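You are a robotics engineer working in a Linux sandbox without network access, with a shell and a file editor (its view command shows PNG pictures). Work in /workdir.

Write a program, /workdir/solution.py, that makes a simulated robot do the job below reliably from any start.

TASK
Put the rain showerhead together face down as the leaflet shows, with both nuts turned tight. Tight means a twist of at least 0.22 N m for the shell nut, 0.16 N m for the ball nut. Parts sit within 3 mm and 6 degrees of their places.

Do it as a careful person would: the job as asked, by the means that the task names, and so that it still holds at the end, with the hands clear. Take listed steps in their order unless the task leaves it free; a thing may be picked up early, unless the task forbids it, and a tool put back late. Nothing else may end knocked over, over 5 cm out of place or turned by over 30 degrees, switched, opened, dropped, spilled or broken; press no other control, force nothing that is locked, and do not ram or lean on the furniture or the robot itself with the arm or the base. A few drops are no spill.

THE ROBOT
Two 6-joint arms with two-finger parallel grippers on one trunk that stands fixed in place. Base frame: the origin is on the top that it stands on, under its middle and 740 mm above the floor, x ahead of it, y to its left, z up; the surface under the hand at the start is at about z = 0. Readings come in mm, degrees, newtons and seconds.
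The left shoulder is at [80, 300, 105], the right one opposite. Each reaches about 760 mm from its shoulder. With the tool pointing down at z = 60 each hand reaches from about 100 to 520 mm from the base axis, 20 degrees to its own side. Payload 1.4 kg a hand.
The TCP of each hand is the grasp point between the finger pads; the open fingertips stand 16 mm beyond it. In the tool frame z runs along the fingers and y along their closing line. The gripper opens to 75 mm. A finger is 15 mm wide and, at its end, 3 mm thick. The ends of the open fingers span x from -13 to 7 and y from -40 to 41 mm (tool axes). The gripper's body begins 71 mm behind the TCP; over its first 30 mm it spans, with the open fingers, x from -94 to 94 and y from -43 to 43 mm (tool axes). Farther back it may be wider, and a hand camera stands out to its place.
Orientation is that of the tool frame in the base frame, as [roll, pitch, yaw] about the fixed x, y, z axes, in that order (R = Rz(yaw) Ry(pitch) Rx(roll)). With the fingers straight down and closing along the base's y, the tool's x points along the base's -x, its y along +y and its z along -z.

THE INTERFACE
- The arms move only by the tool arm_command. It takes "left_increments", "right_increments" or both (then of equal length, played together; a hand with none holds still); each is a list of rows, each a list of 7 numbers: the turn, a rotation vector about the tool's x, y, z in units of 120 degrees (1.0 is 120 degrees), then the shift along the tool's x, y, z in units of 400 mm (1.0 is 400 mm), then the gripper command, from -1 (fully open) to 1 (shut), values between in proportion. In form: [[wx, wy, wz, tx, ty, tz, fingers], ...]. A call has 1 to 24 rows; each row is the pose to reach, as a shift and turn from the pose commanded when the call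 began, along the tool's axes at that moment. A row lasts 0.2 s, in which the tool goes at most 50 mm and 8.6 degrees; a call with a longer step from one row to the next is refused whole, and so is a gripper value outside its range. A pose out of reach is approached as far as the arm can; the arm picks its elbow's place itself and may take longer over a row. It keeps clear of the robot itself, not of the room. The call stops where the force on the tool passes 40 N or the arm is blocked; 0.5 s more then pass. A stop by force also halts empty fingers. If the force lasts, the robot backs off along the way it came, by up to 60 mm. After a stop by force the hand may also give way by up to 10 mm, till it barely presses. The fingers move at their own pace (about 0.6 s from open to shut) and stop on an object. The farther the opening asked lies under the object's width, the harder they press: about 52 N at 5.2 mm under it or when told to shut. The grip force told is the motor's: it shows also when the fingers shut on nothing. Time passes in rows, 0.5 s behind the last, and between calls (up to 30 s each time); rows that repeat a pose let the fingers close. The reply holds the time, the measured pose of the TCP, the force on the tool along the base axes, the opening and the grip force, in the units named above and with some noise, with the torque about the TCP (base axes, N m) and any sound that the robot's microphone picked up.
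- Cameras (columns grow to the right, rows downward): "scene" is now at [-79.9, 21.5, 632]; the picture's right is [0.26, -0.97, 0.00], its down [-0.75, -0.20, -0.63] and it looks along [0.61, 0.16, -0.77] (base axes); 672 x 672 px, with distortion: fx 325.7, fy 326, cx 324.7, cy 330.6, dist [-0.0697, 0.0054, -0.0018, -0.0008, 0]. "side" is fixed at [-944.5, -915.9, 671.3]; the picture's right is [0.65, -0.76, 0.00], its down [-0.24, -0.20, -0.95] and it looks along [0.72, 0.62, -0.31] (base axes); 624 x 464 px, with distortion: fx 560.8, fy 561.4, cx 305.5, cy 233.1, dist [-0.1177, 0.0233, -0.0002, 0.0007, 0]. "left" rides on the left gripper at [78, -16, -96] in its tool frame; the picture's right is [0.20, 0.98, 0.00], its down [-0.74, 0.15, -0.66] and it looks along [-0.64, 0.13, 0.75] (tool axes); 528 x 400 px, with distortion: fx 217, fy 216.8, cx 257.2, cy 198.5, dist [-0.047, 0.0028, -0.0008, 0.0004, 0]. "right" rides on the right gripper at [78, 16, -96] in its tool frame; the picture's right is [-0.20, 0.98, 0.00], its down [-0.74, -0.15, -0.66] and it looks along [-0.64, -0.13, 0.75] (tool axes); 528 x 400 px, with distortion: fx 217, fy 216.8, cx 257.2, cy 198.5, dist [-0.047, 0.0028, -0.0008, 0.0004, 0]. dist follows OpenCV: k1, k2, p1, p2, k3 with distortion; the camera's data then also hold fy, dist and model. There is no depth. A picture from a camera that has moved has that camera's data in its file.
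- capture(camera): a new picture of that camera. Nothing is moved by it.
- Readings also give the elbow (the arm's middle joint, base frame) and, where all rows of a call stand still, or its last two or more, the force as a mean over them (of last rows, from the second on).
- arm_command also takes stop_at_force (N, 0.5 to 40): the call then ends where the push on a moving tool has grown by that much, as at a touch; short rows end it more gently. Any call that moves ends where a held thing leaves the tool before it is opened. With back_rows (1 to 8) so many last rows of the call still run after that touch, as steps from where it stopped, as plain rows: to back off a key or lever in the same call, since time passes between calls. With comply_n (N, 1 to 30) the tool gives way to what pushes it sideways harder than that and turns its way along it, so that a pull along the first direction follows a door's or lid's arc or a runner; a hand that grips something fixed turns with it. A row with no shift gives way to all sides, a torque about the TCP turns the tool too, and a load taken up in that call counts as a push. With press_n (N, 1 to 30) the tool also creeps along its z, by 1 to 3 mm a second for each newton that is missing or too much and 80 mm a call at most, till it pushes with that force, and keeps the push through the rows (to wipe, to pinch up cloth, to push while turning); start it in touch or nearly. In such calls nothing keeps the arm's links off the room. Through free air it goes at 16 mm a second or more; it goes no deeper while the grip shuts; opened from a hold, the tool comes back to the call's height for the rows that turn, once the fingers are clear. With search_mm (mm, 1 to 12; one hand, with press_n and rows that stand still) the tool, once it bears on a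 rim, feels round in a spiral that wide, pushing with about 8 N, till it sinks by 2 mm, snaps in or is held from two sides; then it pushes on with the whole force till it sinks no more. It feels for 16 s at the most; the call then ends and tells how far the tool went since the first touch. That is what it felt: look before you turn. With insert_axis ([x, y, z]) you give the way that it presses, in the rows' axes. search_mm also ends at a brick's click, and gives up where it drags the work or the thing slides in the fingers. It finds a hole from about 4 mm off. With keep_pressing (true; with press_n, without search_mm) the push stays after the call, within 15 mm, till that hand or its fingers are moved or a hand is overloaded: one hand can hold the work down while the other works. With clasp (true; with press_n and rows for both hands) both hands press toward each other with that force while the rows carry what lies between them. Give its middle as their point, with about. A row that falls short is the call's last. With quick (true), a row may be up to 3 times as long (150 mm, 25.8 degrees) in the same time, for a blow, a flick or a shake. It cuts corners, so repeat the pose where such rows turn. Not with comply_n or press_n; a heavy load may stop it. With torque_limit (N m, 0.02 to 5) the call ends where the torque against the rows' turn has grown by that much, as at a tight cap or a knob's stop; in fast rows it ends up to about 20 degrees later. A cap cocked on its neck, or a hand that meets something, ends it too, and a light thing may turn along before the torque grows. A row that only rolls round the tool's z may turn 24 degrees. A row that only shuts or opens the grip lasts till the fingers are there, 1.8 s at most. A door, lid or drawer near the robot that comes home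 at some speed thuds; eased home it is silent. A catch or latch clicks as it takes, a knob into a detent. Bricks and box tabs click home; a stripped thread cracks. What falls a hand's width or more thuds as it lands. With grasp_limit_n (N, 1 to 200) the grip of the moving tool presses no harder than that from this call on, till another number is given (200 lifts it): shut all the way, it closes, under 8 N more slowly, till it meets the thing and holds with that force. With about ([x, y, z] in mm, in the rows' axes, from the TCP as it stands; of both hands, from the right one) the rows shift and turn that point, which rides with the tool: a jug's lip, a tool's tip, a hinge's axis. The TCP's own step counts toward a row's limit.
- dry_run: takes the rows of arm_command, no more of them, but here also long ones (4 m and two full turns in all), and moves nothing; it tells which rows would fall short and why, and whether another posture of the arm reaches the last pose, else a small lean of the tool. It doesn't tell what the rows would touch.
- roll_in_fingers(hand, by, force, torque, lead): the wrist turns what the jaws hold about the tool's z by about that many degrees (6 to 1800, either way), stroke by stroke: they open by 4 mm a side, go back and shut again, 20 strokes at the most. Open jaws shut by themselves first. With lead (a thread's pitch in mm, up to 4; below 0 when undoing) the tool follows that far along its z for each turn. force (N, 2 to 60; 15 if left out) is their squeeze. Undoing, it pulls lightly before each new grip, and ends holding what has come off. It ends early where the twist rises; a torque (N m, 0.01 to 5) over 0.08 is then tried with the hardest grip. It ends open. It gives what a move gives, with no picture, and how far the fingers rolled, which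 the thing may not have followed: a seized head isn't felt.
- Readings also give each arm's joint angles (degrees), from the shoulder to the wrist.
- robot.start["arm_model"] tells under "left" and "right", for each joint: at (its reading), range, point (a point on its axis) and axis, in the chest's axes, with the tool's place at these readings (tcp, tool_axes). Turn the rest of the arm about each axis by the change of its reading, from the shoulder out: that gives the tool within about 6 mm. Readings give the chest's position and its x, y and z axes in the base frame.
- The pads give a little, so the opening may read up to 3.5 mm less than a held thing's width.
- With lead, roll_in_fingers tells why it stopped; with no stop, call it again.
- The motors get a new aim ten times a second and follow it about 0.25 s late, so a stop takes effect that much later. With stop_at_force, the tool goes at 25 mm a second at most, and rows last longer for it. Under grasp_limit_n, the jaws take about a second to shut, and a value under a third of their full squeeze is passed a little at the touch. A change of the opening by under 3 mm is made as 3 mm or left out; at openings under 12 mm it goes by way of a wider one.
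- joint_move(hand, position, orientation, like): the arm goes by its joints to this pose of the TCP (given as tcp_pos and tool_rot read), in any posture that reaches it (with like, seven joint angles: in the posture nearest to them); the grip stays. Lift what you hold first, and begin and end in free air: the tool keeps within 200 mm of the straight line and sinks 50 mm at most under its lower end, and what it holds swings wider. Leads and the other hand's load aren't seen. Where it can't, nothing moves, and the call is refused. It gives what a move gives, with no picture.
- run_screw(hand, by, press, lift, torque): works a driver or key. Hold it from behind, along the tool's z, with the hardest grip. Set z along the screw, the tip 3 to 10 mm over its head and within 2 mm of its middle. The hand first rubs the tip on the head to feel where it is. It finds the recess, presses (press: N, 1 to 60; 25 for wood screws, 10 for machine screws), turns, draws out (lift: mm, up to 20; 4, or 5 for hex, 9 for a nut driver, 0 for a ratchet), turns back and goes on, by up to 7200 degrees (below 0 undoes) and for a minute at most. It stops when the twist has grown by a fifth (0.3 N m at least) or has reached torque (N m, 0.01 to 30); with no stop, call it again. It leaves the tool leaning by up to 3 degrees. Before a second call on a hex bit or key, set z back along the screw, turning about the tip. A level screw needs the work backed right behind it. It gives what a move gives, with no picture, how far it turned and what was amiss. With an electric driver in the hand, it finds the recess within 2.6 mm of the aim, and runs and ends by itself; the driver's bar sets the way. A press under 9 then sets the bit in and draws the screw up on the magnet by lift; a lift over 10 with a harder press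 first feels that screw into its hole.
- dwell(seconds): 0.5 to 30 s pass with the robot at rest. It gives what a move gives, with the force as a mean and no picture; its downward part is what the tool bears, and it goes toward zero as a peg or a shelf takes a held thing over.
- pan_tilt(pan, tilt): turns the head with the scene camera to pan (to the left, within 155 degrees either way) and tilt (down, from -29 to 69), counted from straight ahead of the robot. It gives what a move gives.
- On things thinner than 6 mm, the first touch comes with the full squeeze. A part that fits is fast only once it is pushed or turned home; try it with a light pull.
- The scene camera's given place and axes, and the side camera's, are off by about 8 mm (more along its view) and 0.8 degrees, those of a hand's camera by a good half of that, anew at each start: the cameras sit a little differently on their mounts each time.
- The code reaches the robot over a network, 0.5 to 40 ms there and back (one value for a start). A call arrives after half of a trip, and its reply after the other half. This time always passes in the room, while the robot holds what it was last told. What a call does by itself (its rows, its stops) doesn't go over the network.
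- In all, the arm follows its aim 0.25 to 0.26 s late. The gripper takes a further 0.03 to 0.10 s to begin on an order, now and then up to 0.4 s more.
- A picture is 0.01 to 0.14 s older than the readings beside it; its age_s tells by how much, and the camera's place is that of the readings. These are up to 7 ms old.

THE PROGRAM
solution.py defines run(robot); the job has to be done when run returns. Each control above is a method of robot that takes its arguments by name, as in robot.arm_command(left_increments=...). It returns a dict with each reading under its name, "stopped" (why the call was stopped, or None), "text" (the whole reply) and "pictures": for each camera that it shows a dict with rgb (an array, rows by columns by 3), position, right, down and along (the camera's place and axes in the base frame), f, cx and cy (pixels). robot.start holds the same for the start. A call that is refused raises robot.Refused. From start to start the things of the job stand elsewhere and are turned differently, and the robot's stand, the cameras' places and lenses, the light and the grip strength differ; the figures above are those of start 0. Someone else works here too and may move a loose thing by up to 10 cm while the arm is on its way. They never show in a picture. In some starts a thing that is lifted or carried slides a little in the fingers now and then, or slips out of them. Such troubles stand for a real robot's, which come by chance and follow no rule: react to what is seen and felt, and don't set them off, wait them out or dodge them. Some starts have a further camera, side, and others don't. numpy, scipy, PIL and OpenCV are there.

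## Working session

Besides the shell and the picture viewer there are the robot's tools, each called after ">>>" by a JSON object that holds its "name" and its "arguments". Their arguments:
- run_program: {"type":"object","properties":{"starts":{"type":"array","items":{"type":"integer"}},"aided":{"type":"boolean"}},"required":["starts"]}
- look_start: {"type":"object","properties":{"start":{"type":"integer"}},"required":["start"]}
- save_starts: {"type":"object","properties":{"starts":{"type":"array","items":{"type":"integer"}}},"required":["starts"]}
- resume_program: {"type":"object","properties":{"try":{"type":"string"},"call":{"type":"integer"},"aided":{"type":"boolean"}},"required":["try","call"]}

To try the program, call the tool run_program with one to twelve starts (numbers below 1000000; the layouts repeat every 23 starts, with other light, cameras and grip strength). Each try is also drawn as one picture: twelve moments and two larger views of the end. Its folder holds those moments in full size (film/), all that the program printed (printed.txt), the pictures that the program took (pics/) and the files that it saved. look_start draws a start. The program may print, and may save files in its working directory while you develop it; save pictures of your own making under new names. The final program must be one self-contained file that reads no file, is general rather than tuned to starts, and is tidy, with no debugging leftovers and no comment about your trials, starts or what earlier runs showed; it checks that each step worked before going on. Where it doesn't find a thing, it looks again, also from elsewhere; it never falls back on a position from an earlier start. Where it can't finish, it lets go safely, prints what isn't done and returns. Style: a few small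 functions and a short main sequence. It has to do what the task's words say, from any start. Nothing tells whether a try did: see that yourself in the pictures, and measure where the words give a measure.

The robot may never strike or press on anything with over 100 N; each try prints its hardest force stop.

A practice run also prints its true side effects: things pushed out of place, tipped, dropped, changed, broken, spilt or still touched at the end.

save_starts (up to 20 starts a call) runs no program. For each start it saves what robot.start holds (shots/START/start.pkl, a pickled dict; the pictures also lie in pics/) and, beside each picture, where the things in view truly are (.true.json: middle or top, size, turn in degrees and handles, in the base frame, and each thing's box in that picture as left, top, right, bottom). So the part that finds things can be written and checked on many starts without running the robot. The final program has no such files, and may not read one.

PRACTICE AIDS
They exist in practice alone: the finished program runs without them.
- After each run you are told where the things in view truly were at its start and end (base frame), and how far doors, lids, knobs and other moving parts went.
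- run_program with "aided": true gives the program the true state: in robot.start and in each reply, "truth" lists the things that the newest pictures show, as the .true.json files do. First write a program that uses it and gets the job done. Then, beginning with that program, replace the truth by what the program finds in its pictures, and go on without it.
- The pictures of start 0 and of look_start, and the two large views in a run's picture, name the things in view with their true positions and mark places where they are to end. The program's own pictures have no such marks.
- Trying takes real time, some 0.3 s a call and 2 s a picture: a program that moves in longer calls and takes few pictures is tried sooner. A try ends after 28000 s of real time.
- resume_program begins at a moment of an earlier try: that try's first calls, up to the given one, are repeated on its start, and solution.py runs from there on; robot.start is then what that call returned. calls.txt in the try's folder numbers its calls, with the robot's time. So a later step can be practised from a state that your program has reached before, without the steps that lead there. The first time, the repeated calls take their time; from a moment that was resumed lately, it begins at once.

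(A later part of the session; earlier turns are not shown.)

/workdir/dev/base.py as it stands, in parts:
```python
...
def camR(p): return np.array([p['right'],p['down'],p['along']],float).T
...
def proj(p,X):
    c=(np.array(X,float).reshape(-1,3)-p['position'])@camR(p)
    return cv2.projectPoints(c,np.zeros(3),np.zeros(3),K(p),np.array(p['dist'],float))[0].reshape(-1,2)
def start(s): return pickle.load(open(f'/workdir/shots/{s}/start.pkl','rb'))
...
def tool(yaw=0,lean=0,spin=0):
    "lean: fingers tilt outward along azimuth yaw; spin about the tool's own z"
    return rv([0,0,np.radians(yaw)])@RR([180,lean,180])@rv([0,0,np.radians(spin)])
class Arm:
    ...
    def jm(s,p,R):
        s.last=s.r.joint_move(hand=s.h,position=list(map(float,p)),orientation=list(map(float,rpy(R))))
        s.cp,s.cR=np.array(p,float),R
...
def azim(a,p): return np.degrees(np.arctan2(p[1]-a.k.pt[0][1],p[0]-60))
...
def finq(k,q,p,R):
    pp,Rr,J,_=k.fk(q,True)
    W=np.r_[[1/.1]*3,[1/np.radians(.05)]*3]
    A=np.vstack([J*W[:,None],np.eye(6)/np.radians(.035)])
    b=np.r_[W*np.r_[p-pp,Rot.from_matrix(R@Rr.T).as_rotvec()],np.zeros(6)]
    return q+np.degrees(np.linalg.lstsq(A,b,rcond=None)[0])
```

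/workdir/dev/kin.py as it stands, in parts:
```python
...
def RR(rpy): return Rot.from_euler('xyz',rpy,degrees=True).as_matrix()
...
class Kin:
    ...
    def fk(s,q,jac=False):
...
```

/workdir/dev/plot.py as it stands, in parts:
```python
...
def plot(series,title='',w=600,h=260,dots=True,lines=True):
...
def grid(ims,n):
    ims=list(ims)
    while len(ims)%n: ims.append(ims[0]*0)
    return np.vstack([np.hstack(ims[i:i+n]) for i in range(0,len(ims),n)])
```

>>> {"name": "run_program", "arguments": {"starts": [2]}}

```text
start 2: the program ran to its end; ended at 222 s after 191 calls; force stops 0; side effects: none; picture: runs/007_start2/film.png
truly, at the start (base frame, mm): face plate middle [421.0, -174.0, 38.0], turned -58.0 degrees; nozzle pad middle [394.0, -339.0, 10.0], turned -171.0 degrees; nozzle pad middle [218.0, -267.0, 10.0], turned -56.0 degrees; nozzle pad middle [348.0, -641.0, 10.0], turned 177.0 degrees; nozzle pad middle [448.0, -426.0, 10.0], turned -6.0 degrees; nozzle pad middle [643.0, -585.0, 10.0], turned 163.0 degrees; nozzle pad middle [479.0, -548.0, 10.0], turned -82.0 degrees; jet ring middle [282.0, -498.0, 4.0], turned -83.0 degrees; spreader disc middle [186.0, 81.0, 7.0], turned -148.0 degrees; stem seal middle [580.0, -326.0, 4.0], turned -156.0 degrees; back shell middle [408.0, 136.0, 17.0], turned 178.0 degrees; flow limiter middle [215.0, -405.0, 6.0], turned 3.0 degrees; ball seat middle [550.0, -451.0, 5.0], turned 145.0 degrees; ball joint middle [185.0, -144.0, 20.0], turned 115.0 degrees; inlet strainer middle [439.0, -1.0, 8.0], turned 158.0 degrees; shell nut middle [511.0, 11.0, 5.0], turned 8.0 degrees
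truly, at the end (base frame, mm): face plate middle [421.0, -174.0, 38.0], turned -58.0 degrees; nozzle pad middle [394.0, -339.0, 10.0], turned -171.0 degrees; nozzle pad middle [218.0, -267.0, 10.0], turned -56.0 degrees; nozzle pad middle [348.0, -641.0, 10.0], turned 177.0 degrees; nozzle pad middle [448.0, -426.0, 10.0], turned -6.0 degrees; nozzle pad middle [643.0, -585.0, 10.0], turned 163.0 degrees; nozzle pad middle [479.0, -548.0, 10.0], turned -82.0 degrees; jet ring middle [282.0, -498.0, 4.0], turned -83.0 degrees; spreader disc middle [186.0, 81.0, 7.0], turned -148.0 degrees; stem seal middle [580.0, -326.0, 4.0], turned -156.0 degrees; back shell middle [408.0, 136.0, 17.0], turned 178.0 degrees; flow limiter middle [215.0, -405.0, 6.0], turned 3.0 degrees; ball seat middle [550.0, -451.0, 5.0], turned 145.0 degrees; ball joint middle [185.0, -144.0, 20.0], turned 115.0 degrees; inlet strainer middle [439.0, -1.0, 8.0], turned 158.0 degrees; shell nut middle [511.0, 11.0, 5.0], turned 8.0 degrees
107.64286470413208 190
```

```bash
cd /workdir/dev; cat > frp.py <<'E'
from base import *; from plot import *
import glob
ims=[]
o,st=pickle.load(open(sorted(glob.glob('../runs/*/fr.pkl'))[-1],'rb'))
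k=Kin(st,'left')
q=np.array([finq(k,d['q'],d['p'],d['R']) for d in o]); qc=np.array([d['qc'] for d in o])
F=np.array([d['F'] for d in o]); M=np.array([d['M'] for d in o]); x=np.arange(len(o))
ims.append(plot([(x,F[:,i]) for i in range(3)],'F',w=1700,h=250))
ims.append(plot([(x,M[:,i]) for i in range(3)],'M',w=1700,h=200))
ims.append(plot([(x,q[:,i]-qc[0,i]) for i in range(6)],'q',w=1700,h=400))
cv2.imwrite('../m1.png',grid(ims,1))
E
python3 frp.py
```

```text
(no output)
```

View /workdir/m1.png

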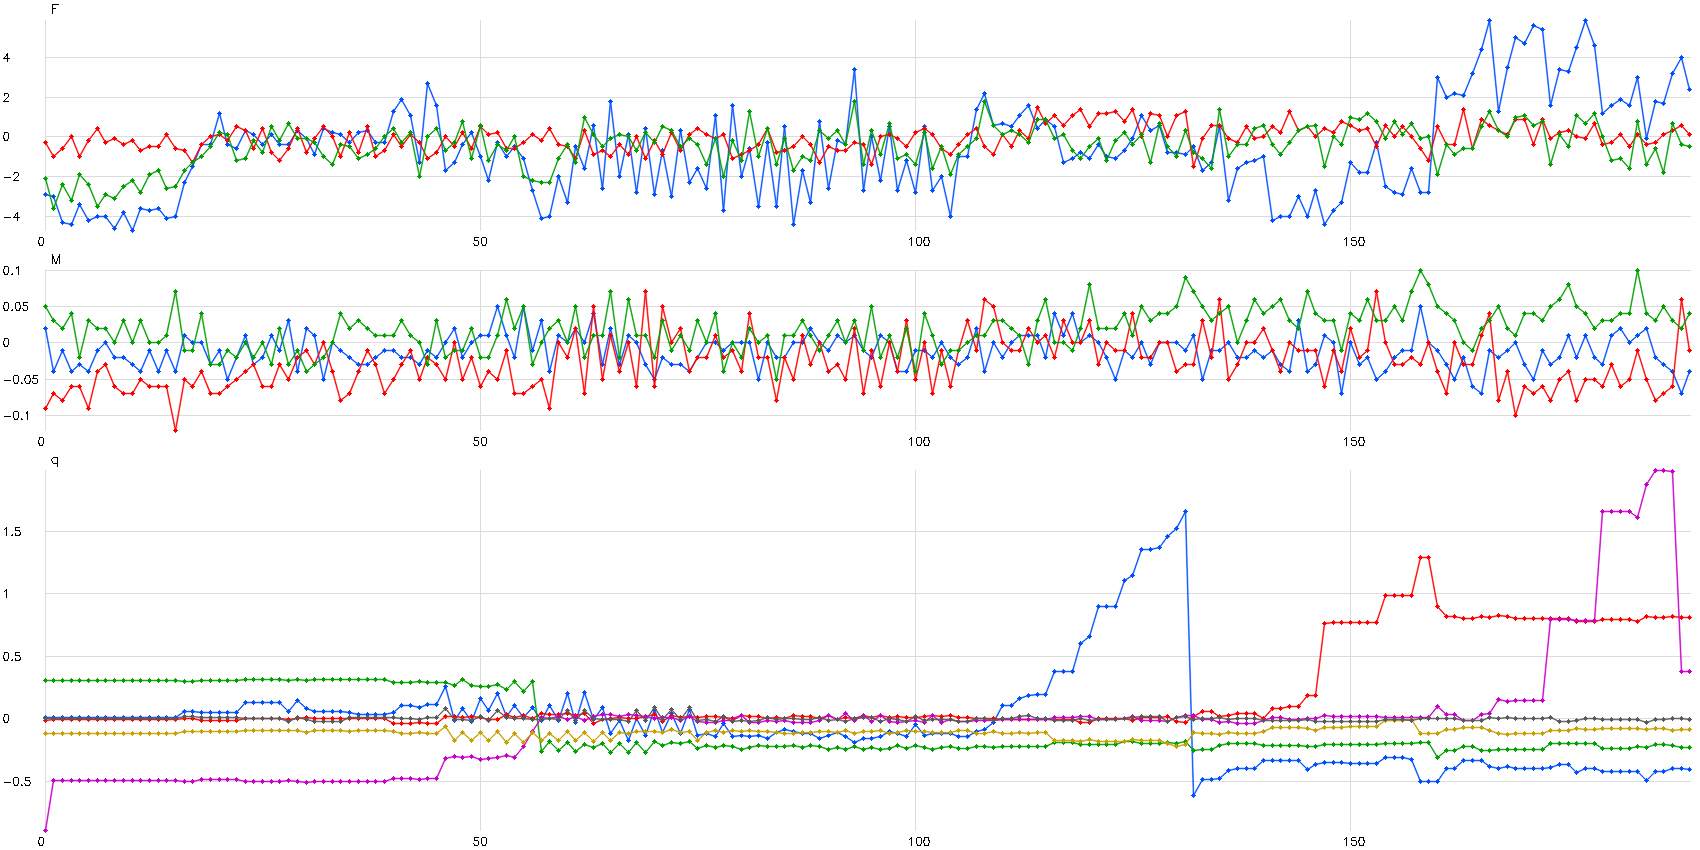

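```bash
cd /workdir; cat > solution.py <<'E'
import sys; sys.path.insert(0,'/workdir/dev')
from base import *
def run(robot):
    a=Arm(robot,'left'); out=[]; t0=time.time()
    p=np.array([380,300,100.]); R=tool(azim(a,p),10,0)
    a.jm(p,R)
    def play(qs,tag):
        rows=[]
        for q in qs:
            p,R=a.k.fk(q)
            rows.append(list(np.r_[Rot.from_matrix(a.cR.T@R).as_rotvec(degrees=True)/120,a.cR.T@(p-a.cp)/400,-1]))
        a.last=r=robot.arm_command(left_increments=rows); a.cp,a.cR=p,R
        out.append(dict(tag=tag,qc=qs[-1],qs=qs,q=a.q,p=a.p,R=a.R,F=a.F,M=r['left_moment'],t=r['clock'],stop=r['stopped'],text=r['text']))
    q0=a.q.copy()
    play([q0],'centre')
    play([q0]*4,'still'); print(out[-1]['text'])
    play([q0+.01]*4,'still'); print(out[-1]['text'])
    print(robot.dwell(seconds=1)['text'])
    d=np.array([1,-1,1,-1,1,1.])
    for step,n,rep in ((.6,1,1),(.6,1,3),(.6,4,1),(1.5,4,1)):
        s=0
        for sg in (1,-1):
            for i in range(20 if step<1 else 10):
                qs=[q0+d*(s+sg*step*(k+1)/n) for k in range(n)]; s+=sg*step
                play(qs+[qs[-1]]*(rep-1),f'{step} {n} {rep}')
    print(time.time()-t0,len(out))
    pickle.dump((out,{k:v for k,v in robot.start.items() if k!='pictures'}),open('fr.pkl','wb'))
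E
cat > dev/frp.py <<'E'
from base import *; from plot import *
import glob
ims=[]
o,st=pickle.load(open(sorted(glob.glob('../runs/*/fr.pkl'))[-1],'rb'))
k=Kin(st,'left')
q=np.array([finq(k,d['q'],d['p'],d['R']) for d in o]); qc=np.array([d['qc'] for d in o])
F=np.array([d['F'] for d in o]); M=np.array([d['M'] for d in o]); x=np.arange(len(o))
ims.append(plot([(x,F[:,i]) for i in range(3)],'F',w=1700,h=200))
ims.append(plot([(x,q[:,i]-qc[:,i]) for i in range(3)],'q-qc 0-2',w=1700,h=250))
ims.append(plot([(x,q[:,i]-qc[:,i]) for i in range(3,6)],'q-qc 3-5',w=1700,h=250))
E=np.array([np.r_[d['p']-k.fk(d['qc'])[0],Rot.from_matrix(d['R']@k.fk(d['qc'])[1].T).as_rotvec(degrees=True)] for d in o])
ims.append(plot([(x,E[:,i]) for i in range(3)],'pos',w=1700,h=250))
ims.append(plot([(x,E[:,i]) for i in range(3,6)],'rot',w=1700,h=200))
cv2.imwrite('../m1.png',grid(ims,1))
E
```

```text
(no output)
```

>>> {"name": "run_program", "arguments": {"starts": [2]}}

```text
start 2: the program ran to its end; ended at 162 s after 145 calls; force stops 0; side effects: none; picture: runs/008_start2/film.png
truly, at the start (base frame, mm): face plate middle [421.0, -174.0, 38.0], turned -58.0 degrees; nozzle pad middle [394.0, -339.0, 10.0], turned -171.0 degrees; nozzle pad middle [218.0, -267.0, 10.0], turned -56.0 degrees; nozzle pad middle [348.0, -641.0, 10.0], turned 177.0 degrees; nozzle pad middle [448.0, -426.0, 10.0], turned -6.0 degrees; nozzle pad middle [643.0, -585.0, 10.0], turned 163.0 degrees; nozzle pad middle [479.0, -548.0, 10.0], turned -82.0 degrees; jet ring middle [282.0, -498.0, 4.0], turned -83.0 degrees; spreader disc middle [186.0, 81.0, 7.0], turned -148.0 degrees; stem seal middle [580.0, -326.0, 4.0], turned -156.0 degrees; back shell middle [408.0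, 136.0, 17.0], turned 178.0 degrees; flow limiter middle [215.0, -405.0, 6.0], turned 3.0 degrees; ball seat middle [550.0, -451.0, 5.0], turned 145.0 degrees; ball joint middle [185.0, -144.0, 20.0], turned 115.0 degrees; inlet strainer middle [439.0, -1.0, 8.0], turned 158.0 degrees; shell nut middle [511.0, 11.0, 5.0], turned 8.0 degrees
truly, at the end (base frame, mm): face plate middle [421.0, -174.0, 38.0], turned -58.0 degrees; nozzle pad middle [394.0, -339.0, 10.0], turned -171.0 degrees; nozzle pad middle [218.0, -267.0, 10.0], turned -56.0 degrees; nozzle pad middle [348.0, -641.0, 10.0], turned 177.0 degrees; nozzle pad middle [448.0, -426.0, 10.0], turned -6.0 degrees; nozzle pad middle [643.0, -585.0, 10.0], turned 163.0 degrees; nozzle pad middle [479.0, -548.0, 10.0], turned -82.0 degrees; jet ring middle [282.0, -498.0, 4.0], turned -83.0 degrees; spreader disc middle [186.0, 81.0, 7.0], turned -148.0 degrees; stem seal middle [580.0, -326.0, 4.0], turned -156.0 degrees; back shell middle [408.0, 136.0, 17.0], turned 178.0 degrees; flow limiter middle [215.0, -405.0, 6.0], turned 3.0 degrees; ball seat middle [550.0, -451.0, 5.0], turned 145.0 degrees; ball joint middle [185.0, -144.0, 20.0], turned 115.0 degrees; inlet strainer middle [439.0, -1.0, 8.0], turned 158.0 degrees; shell nut middle [511.0, 11.0, 5.0], turned 8.0 degrees
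cp_pos: [371.9, 295.0, 98.1]
left_tool_rot: [-179.1, 6.9, -179.8]
left_wrist_force: [-5.6, -0.9, -2.3]
left_mean force: [-5.84, -0.46, -3.03]
left_moment: [-0.04, -0.06, 0.0]
left_finger_gap: 75.0
left_gripper_force: 0.1
left_joint angles: [0.4, 12.1, 0.0, 96.5, 64.5, 89.2, 0.6]
left_elbow: [135.0, 299.1, 363.1]
right_tcp_pos: [158.7, -538.6, 124.6]
right_tool_rot: [179.6, -0.8, 179.6]
right_wrist_force: [0.0, -0.7, 0.1]
right_mean force: [0.16, -0.1, -0.13]
right_moment: [0.0, -0.01, 0.0]
right_finger_gap: 75.0
right_gripper_force: 0.0
right_joint angles: [-58.9, 2.0, 0.0, 102.7, 76.0, 90.5, -58.5]
right_elbow: [74.9, -324.8, 369.0]
left joints allow a turn about the tool's z of: [120.0, -120.0]
chest position: [0.0, -0.1, 105.0]
chest axes: [[1.0, 0.0, 0.0], [0.0, 1.0, 0.0], [0.0, 0.0, 1.0]]
head pan, tilt: [-13.5, 59.1]
clock: 4.6
left_tcp_pos: [371.9, 295.1, 98.2]
left_tool_rot: [-179.1, 6.9, -179.8]
left_wrist_force: [-4.4, 0.0, -2.7]
left_mean force: [-4.01, -0.64, -2.46]
left_moment: [-0.05, -0.08, 0.03]
left_finger_gap: 75.0
left_gripper_force: 0.0
left_joint angles: [0.4, 12.1, 0.0, 96.5, 64.5, 89.2, 0.5]
left_elbow: [135.0, 299.1, 363.1]
right_tcp_pos: [158.7, -538.6, 124.6]
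right_tool_rot: [179.6, -0.8, 179.6]
right_wrist_force: [0.8, 0.5, -0.6]
right_mean force: [0.19, 0.37, -0.31]
right_moment: [0.02, -0.01, 0.02]
right_finger_gap: 75.0
right_gripper_force: 0.1
right_joint angles: [-58.9, 2.0, 0.0, 102.7, 76.0, 90.5, -58.5]
right_elbow: [74.9, -324.8, 369.0]
left joints allow a turn about the tool's z of: [120.0, -120.0]
chest position: [0.0, -0.1, 105.0]
chest axes: [[1.0, 0.0, 0.0], [0.0, 1.0, 0.0], [0.0, 0.0, 1.0]]
head pan, tilt: [-13.5, 59.1]
clock: 6.1
left_tcp_pos: [371.9, 295.1, 98.2]
left_tool_rot: [-179.1, 6.9, -179.8]
left_wrist_force: [-4.7, 0.0, -2.9]
left_mean force: [-4.15, -0.48, -2.28]
left_moment: [-0.04, -0.08, 0.05]
left_finger_gap: 75.0
left_gripper_force: 0.1
left_joint angles: [0.4, 12.1, 0.0, 96.5, 64.5, 89.2, 0.5]
left_elbow: [135.0, 299.1, 363.1]
right_tcp_pos: [158.7, -538.6, 124.6]
right_tool_rot: [179.6, -0.8, 179.6]
right_wrist_force: [1.6, 0.0, -0.8]
right_mean force: [0.09, -0.03, 0.22]
right_moment: [0.01, 0.03, -0.02]
right_finger_gap: 75.0
right_gripper_force: 0.1
right_joint angles: [-58.9, 2.0, 0.0, 102.7, 76.0, 90.5, -58.5]
right_elbow: [74.9, -324.8, 369.0]
chest position: [0.0, -0.1, 105.0]
chest axes: [[1.0, 0.0, 0.0], [0.0, 1.0, 0.0], [0.0, 0.0, 1.0]]
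head pan, tilt: [-13.5, 59.1]
79.4549777507782 143
```

```bash
cd /workdir/dev; python3 frp.py; grep -v -E "right_|chest|head|elbow" ../runs/008*/printed.txt
```

```text
clock: 3.3
left_tcp_pos: [371.9, 295.0, 98.1]
left_tool_rot: [-179.1, 6.9, -179.8]
left_wrist_force: [-5.6, -0.9, -2.3]
left_mean force: [-5.84, -0.46, -3.03]
left_moment: [-0.04, -0.06, 0.0]
left_finger_gap: 75.0
left_gripper_force: 0.1
left_joint angles: [0.4, 12.1, 0.0, 96.5, 64.5, 89.2, 0.6]
left joints allow a turn about the tool's z of: [120.0, -120.0]
clock: 4.6
left_tcp_pos: [371.9, 295.1, 98.2]
left_tool_rot: [-179.1, 6.9, -179.8]
left_wrist_force: [-4.4, 0.0, -2.7]
left_mean force: [-4.01, -0.64, -2.46]
left_moment: [-0.05, -0.08, 0.03]
left_finger_gap: 75.0
left_gripper_force: 0.0
left_joint angles: [0.4, 12.1, 0.0, 96.5, 64.5, 89.2, 0.5]
left joints allow a turn about the tool's z of: [120.0, -120.0]
clock: 6.1
left_tcp_pos: [371.9, 295.1, 98.2]
left_tool_rot: [-179.1, 6.9, -179.8]
left_wrist_force: [-4.7, 0.0, -2.9]
left_mean force: [-4.15, -0.48, -2.28]
left_moment: [-0.04, -0.08, 0.05]
left_finger_gap: 75.0
left_gripper_force: 0.1
left_joint angles: [0.4, 12.1, 0.0, 96.5, 64.5, 89.2, 0.5]
79.4549777507782 143
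```

View /workdir/m1.png

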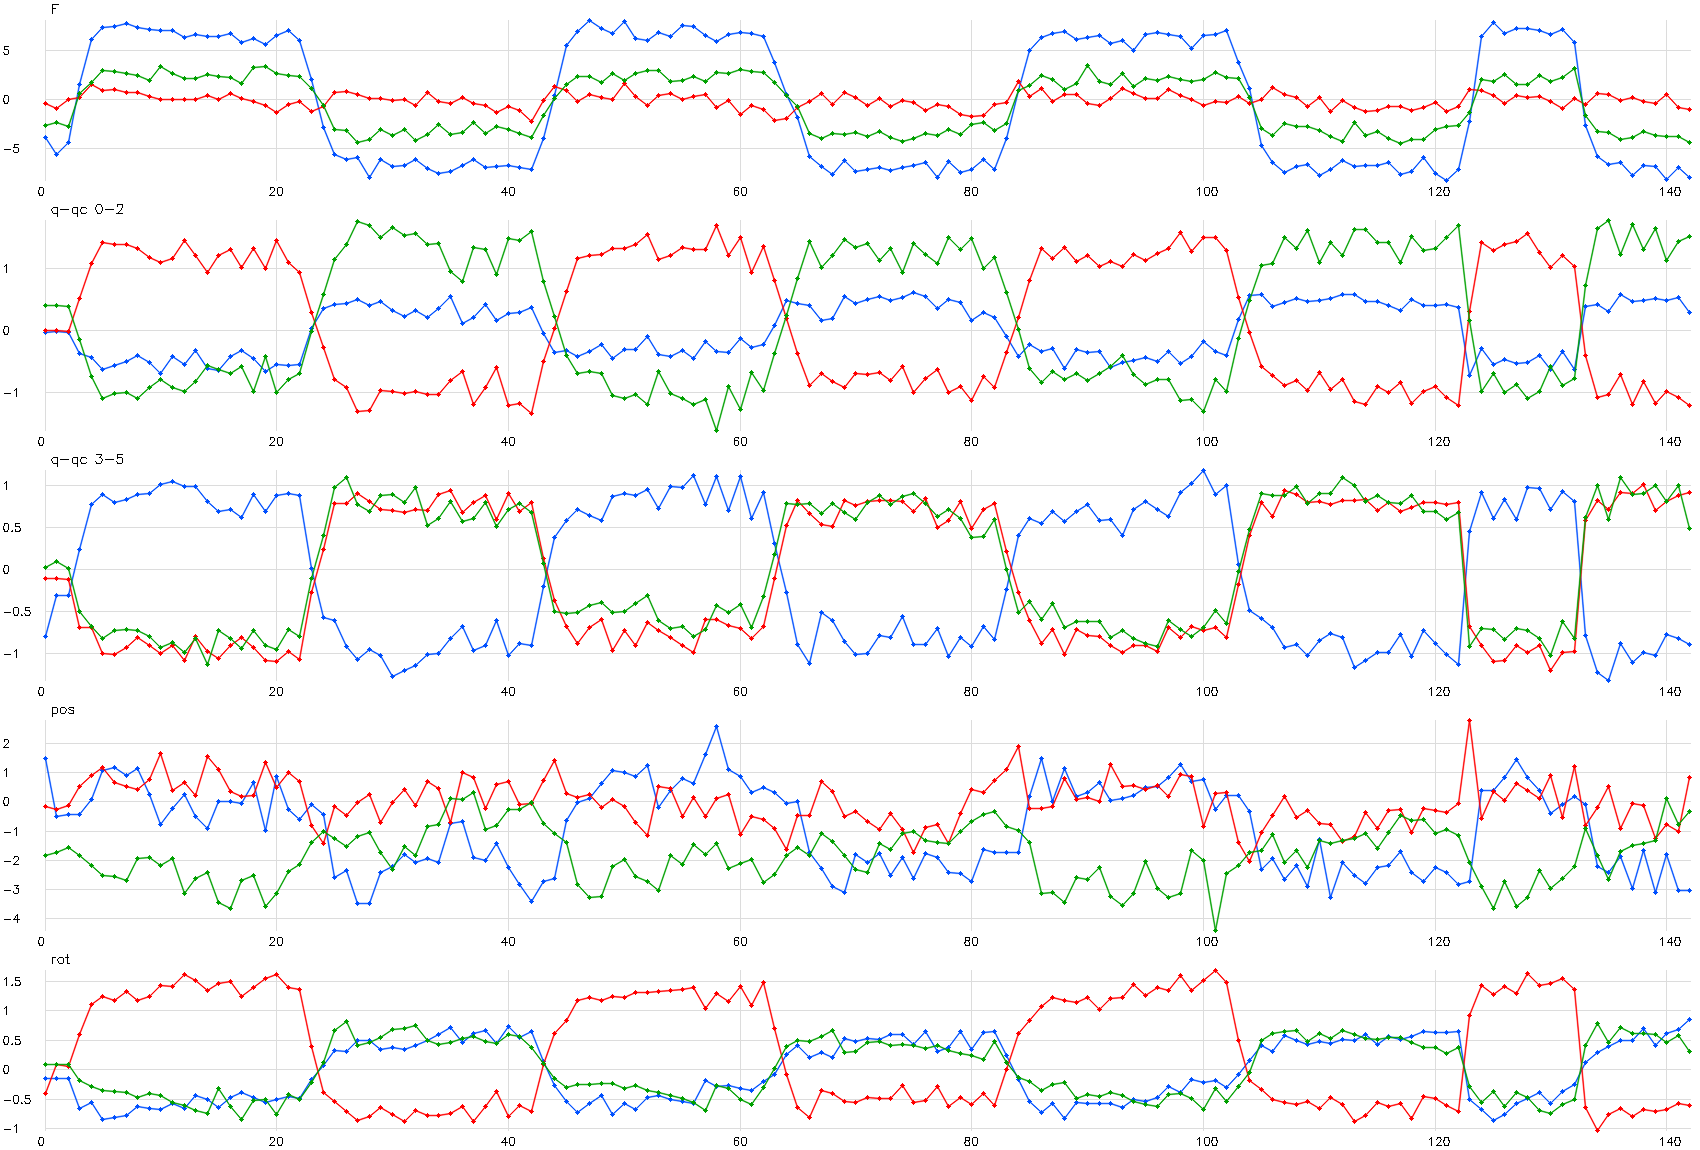

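```bash
cd /workdir/dev; cat > tex.py <<'E'
from base import *
D=pickle.load(open('/workdir/runs/005_start0/log.pkl','rb'))
def ortho(p,x0,y0,n=400,res=1.):
    X,Y=np.meshgrid(x0+res*np.arange(n),y0+res*np.arange(n),indexing='ij')
    P=np.c_[X.ravel(),Y.ravel(),np.zeros(X.size)]
    uv=proj(p,P); c=(P-p['position'])@camR(p); uv[(c[:,2]<1)|(np.hypot(c[:,0],c[:,1])>2*c[:,2])]=-9
    uv=uv.reshape(n,n,2).astype(np.float32)
    g=np.log(p['rgb'].astype(np.float32).mean(2)+1)
    o=cv2.remap(cv2.GaussianBlur(g,(0,0),.7),uv[...,0],uv[...,1],cv2.INTER_LINEAR)
    b=cv2.GaussianBlur(o,(0,0),1.5)-cv2.GaussianBlur(o,(0,0),6)
    return np.clip(128+b*3500,0,255).astype(np.uint8)
L=D['log']
ims=[ortho(D['start']['pictures']['scene'],150,-350),ortho(start(23)['pictures']['scene'],150,-350)]+[ortho(L[i]['pic'],150,-350) for i in (24,33,39,40,48,45)]
cv2.imwrite('../m1.png',np.vstack([np.hstack(ims[:4]),np.hstack(ims[4:])]))
E
python3 tex.py
```

```text
(no output)
```

View /workdir/m1.png

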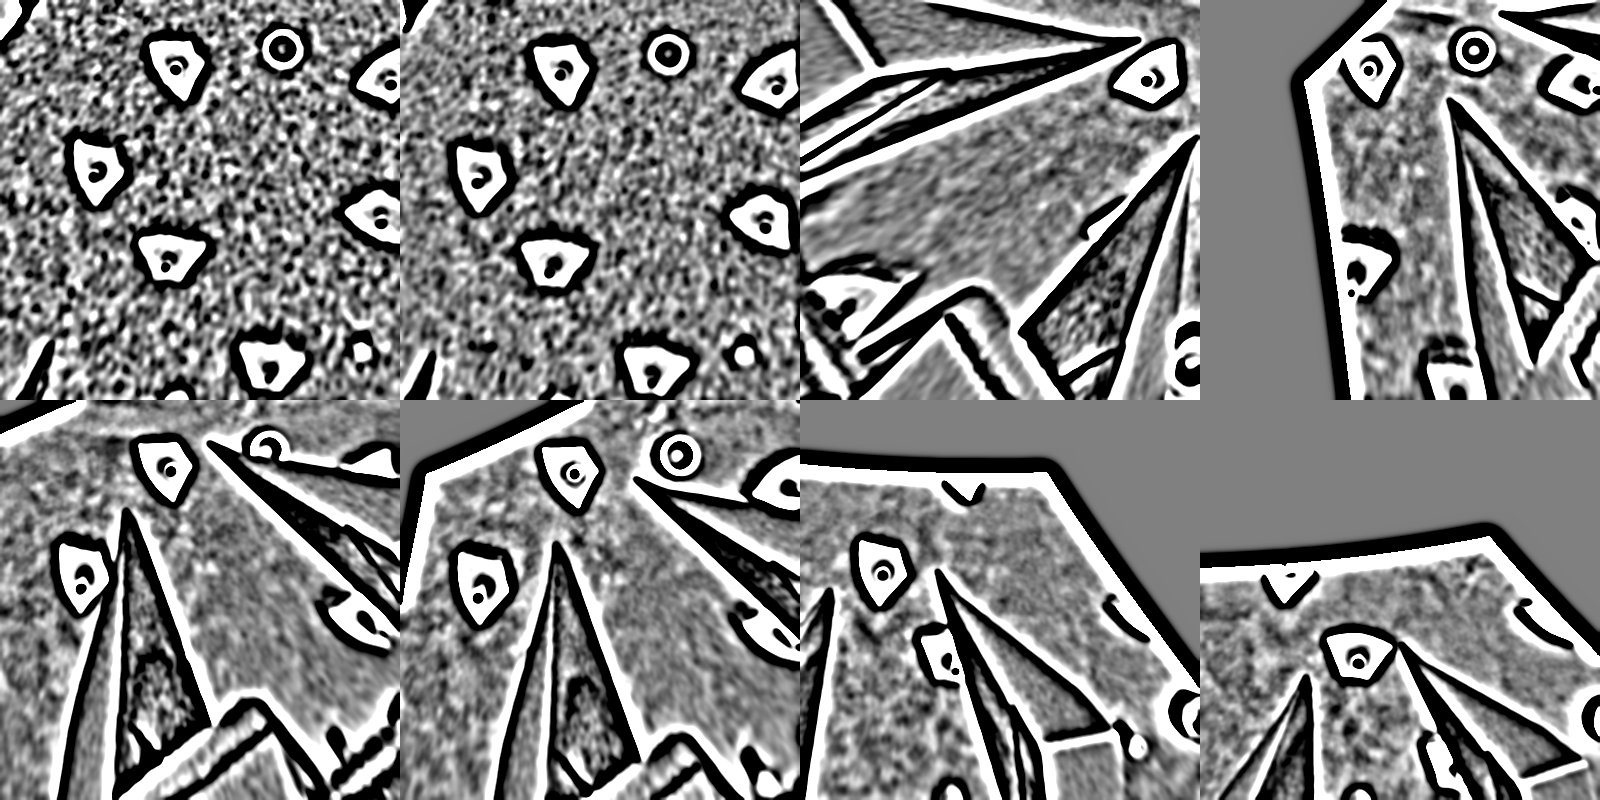

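```bash
cd /workdir/dev; cat > mounts.py <<'E'
from base import *
np.set_printoptions(precision=2,suppress=True,linewidth=170)
for h in ('left','right'):
    A=[];G=[]
    for s in range(40):
        st=start(s); p=st['pictures'][h]; R=RR(st[h+'_tool_rot'])
        A.append(np.r_[R.T@(p['position']-st[h+'_tcp_pos']),Rot.from_matrix(R.T@camR(p)).as_rotvec(degrees=True),p['f'],p['fy'],p['cx'],p['cy'],p['dist']*100])
        k=Kin(st,h); pp,RR_,J,P=k.fk(np.array([0,0,0,0,90,0.]),True); G.append(np.r_[P.ravel(),pp,J[3:].T.ravel()])
    A=np.array(A); print(h,A.mean(0),'\n',A.std(0)); print(np.mean(G,0).reshape(-1,3).T, np.std(G,0).max())
ims=[start(s)['pictures'][h]['rgb'][::-1,::-1,::-1] for s in (1,2,3,5,8,30) for h in ('left','right')]
cv2.imwrite('../m1.png',np.vstack([np.hstack(ims[i:i+4]) for i in (0,4,8)]))
E
python3 mounts.py
```

```text
left [ 79.38 -14.47 -96.18 -34.34 -27.97  74.71 217.   216.8  257.2  198.5   -4.7    0.28  -0.08   0.04   0.  ] 
 [0.26 0.18 0.35 0.06 0.07 0.06 0.   0.   0.   0.   0.   0.   0.   0.   0.  ]
[[ 59.98  79.99  79.96  19.96 -19.54  19.96  63.95   0.     0.     0.     0.    -1.     0.  ]
 [300.   299.98 299.99 299.98 300.   300.   300.     0.     1.     1.     1.     0.     0.  ]
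 [ 64.07 104.97 369.   614.01 688.01 723.31 854.31  -1.     0.     0.     0.    -0.    -1.  ]] 0.14508865193026357
right [ 78.33  15.8  -95.4  -29.49 -36.24  96.83 217.   216.8  257.2  198.5   -4.7    0.28  -0.08   0.04   0.  ] 
 [0.15 0.17 0.12 0.06 0.06 0.06 0.   0.   0.   0.   0.   0.   0.   0.   0.  ]
[[  59.98   79.99   79.98   19.99  -19.52   19.99   63.99    0.      0.      0.      0.      1.      0.  ]
 [-300.   -299.99 -299.97 -299.97 -300.   -300.   -299.99    0.      1.      1.      1.     -0.      0.  ]
 [  64.07  104.97  369.    613.99  688.    723.29  854.29    1.      0.     -0.      0.     -0.      1.  ]] 0.12140944758000947
```

View /workdir/m1.png

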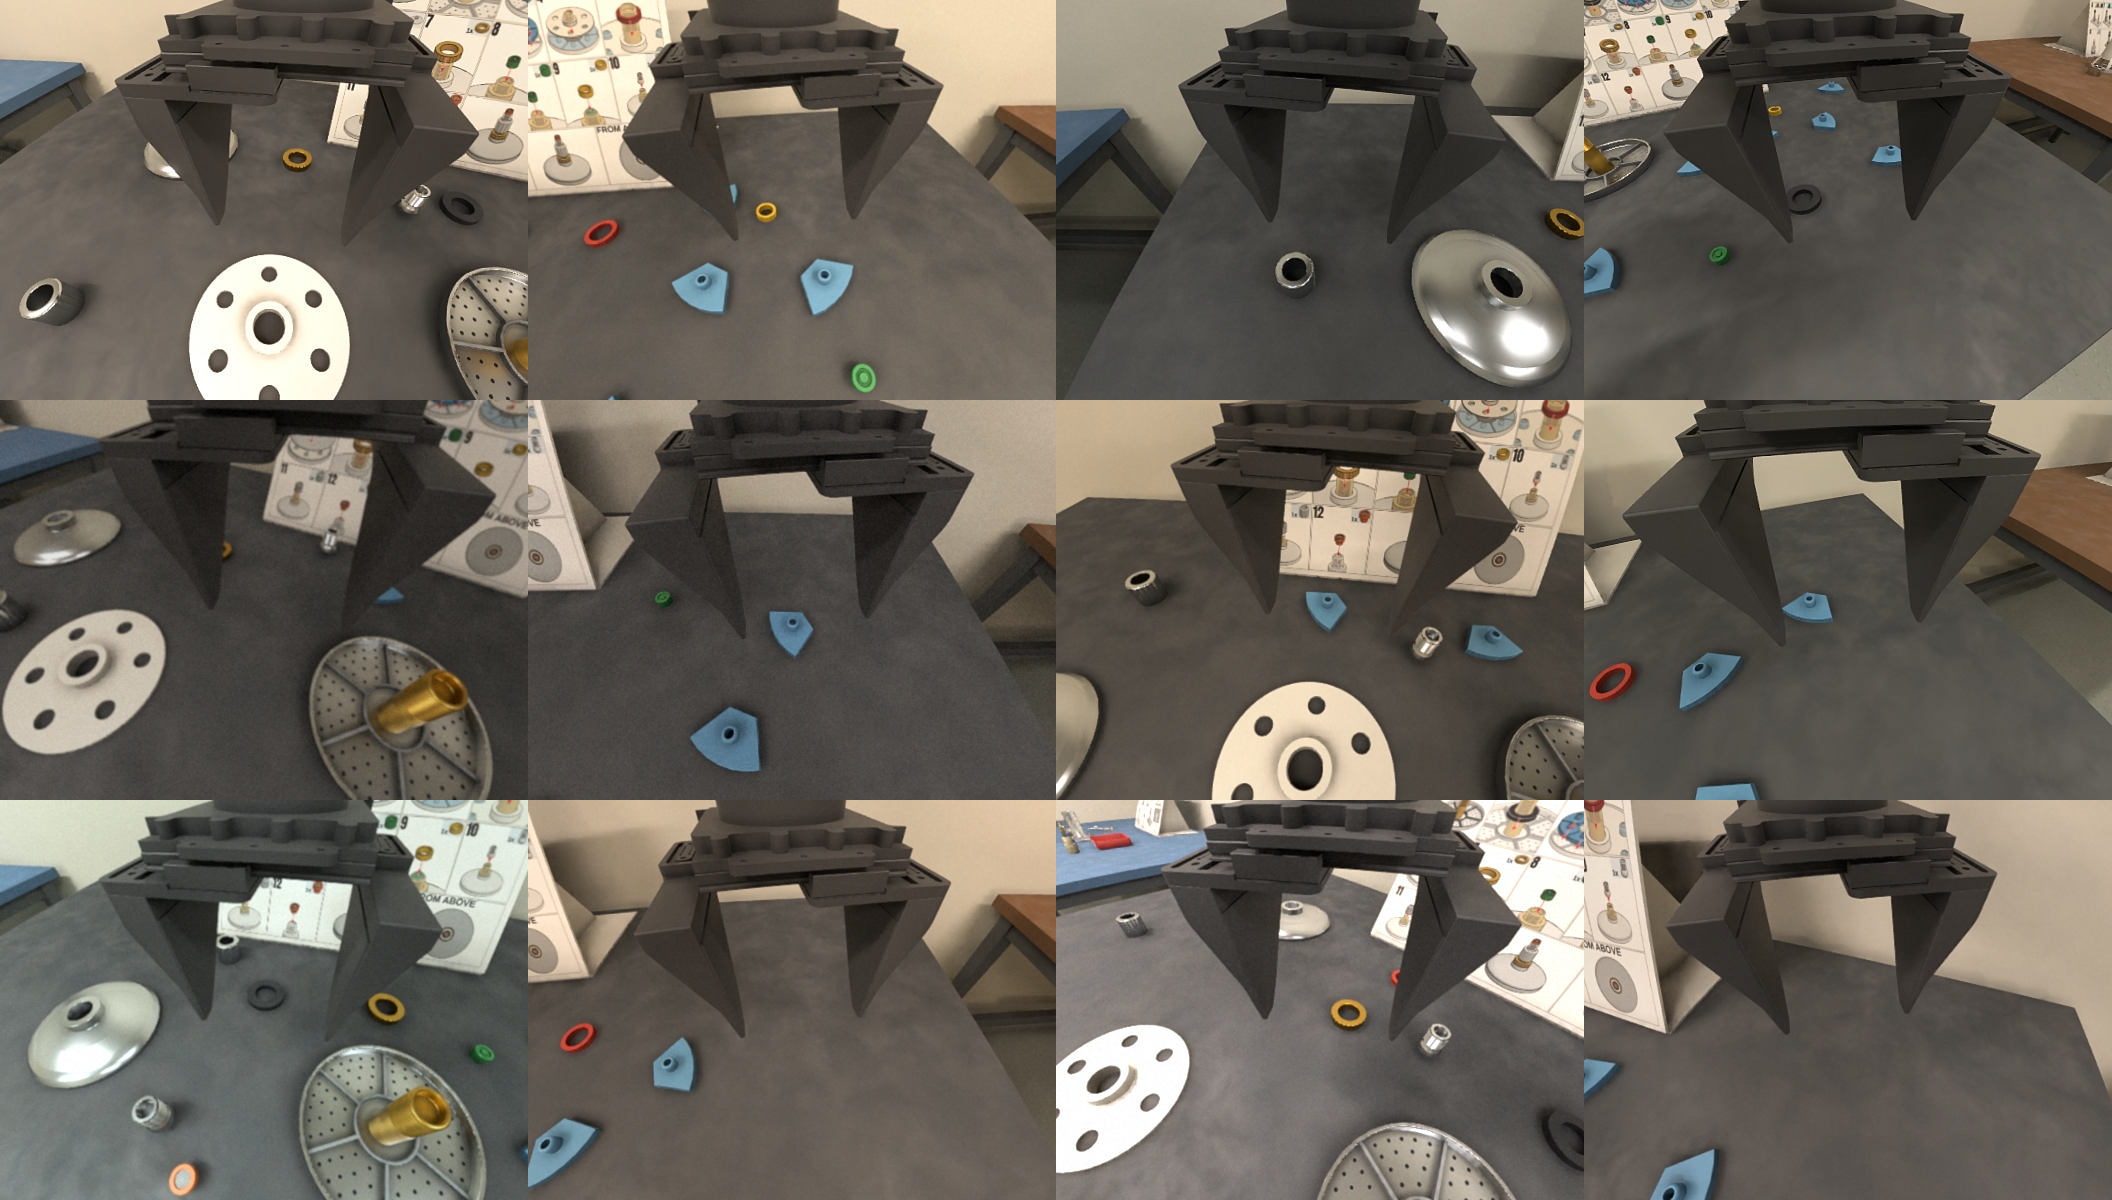

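```bash
cd /workdir/dev; cat > tops.py <<'E'
from base import *
from plot import grid
ims=[]
for s in range(23):
    p=start(s)['pictures']['scene']; res=4.5
    X,Y=np.meshgrid(1100-res*np.arange(290),1000-res*np.arange(420),indexing='ij')
    P=np.c_[X.ravel(),Y.ravel(),np.zeros(X.size)]
    uv=proj(p,P).reshape(*X.shape,2).astype(np.float32)
    o=cv2.remap(p['rgb'],uv[...,0],uv[...,1],cv2.INTER_LINEAR)[...,::-1].copy()
    for y in (300,-300):
        cv2.circle(o,(int((1000-y)/res),int((1100-60)/res)),int(450/res),(0,255,255),1)
    cv2.putText(o,str(s),(5,280),0,.8,(0,255,255),2); ims.append(o)
cv2.imwrite('../m1.png',grid(ims,5))
E
python3 tops.py
```

```text
(no output)
```

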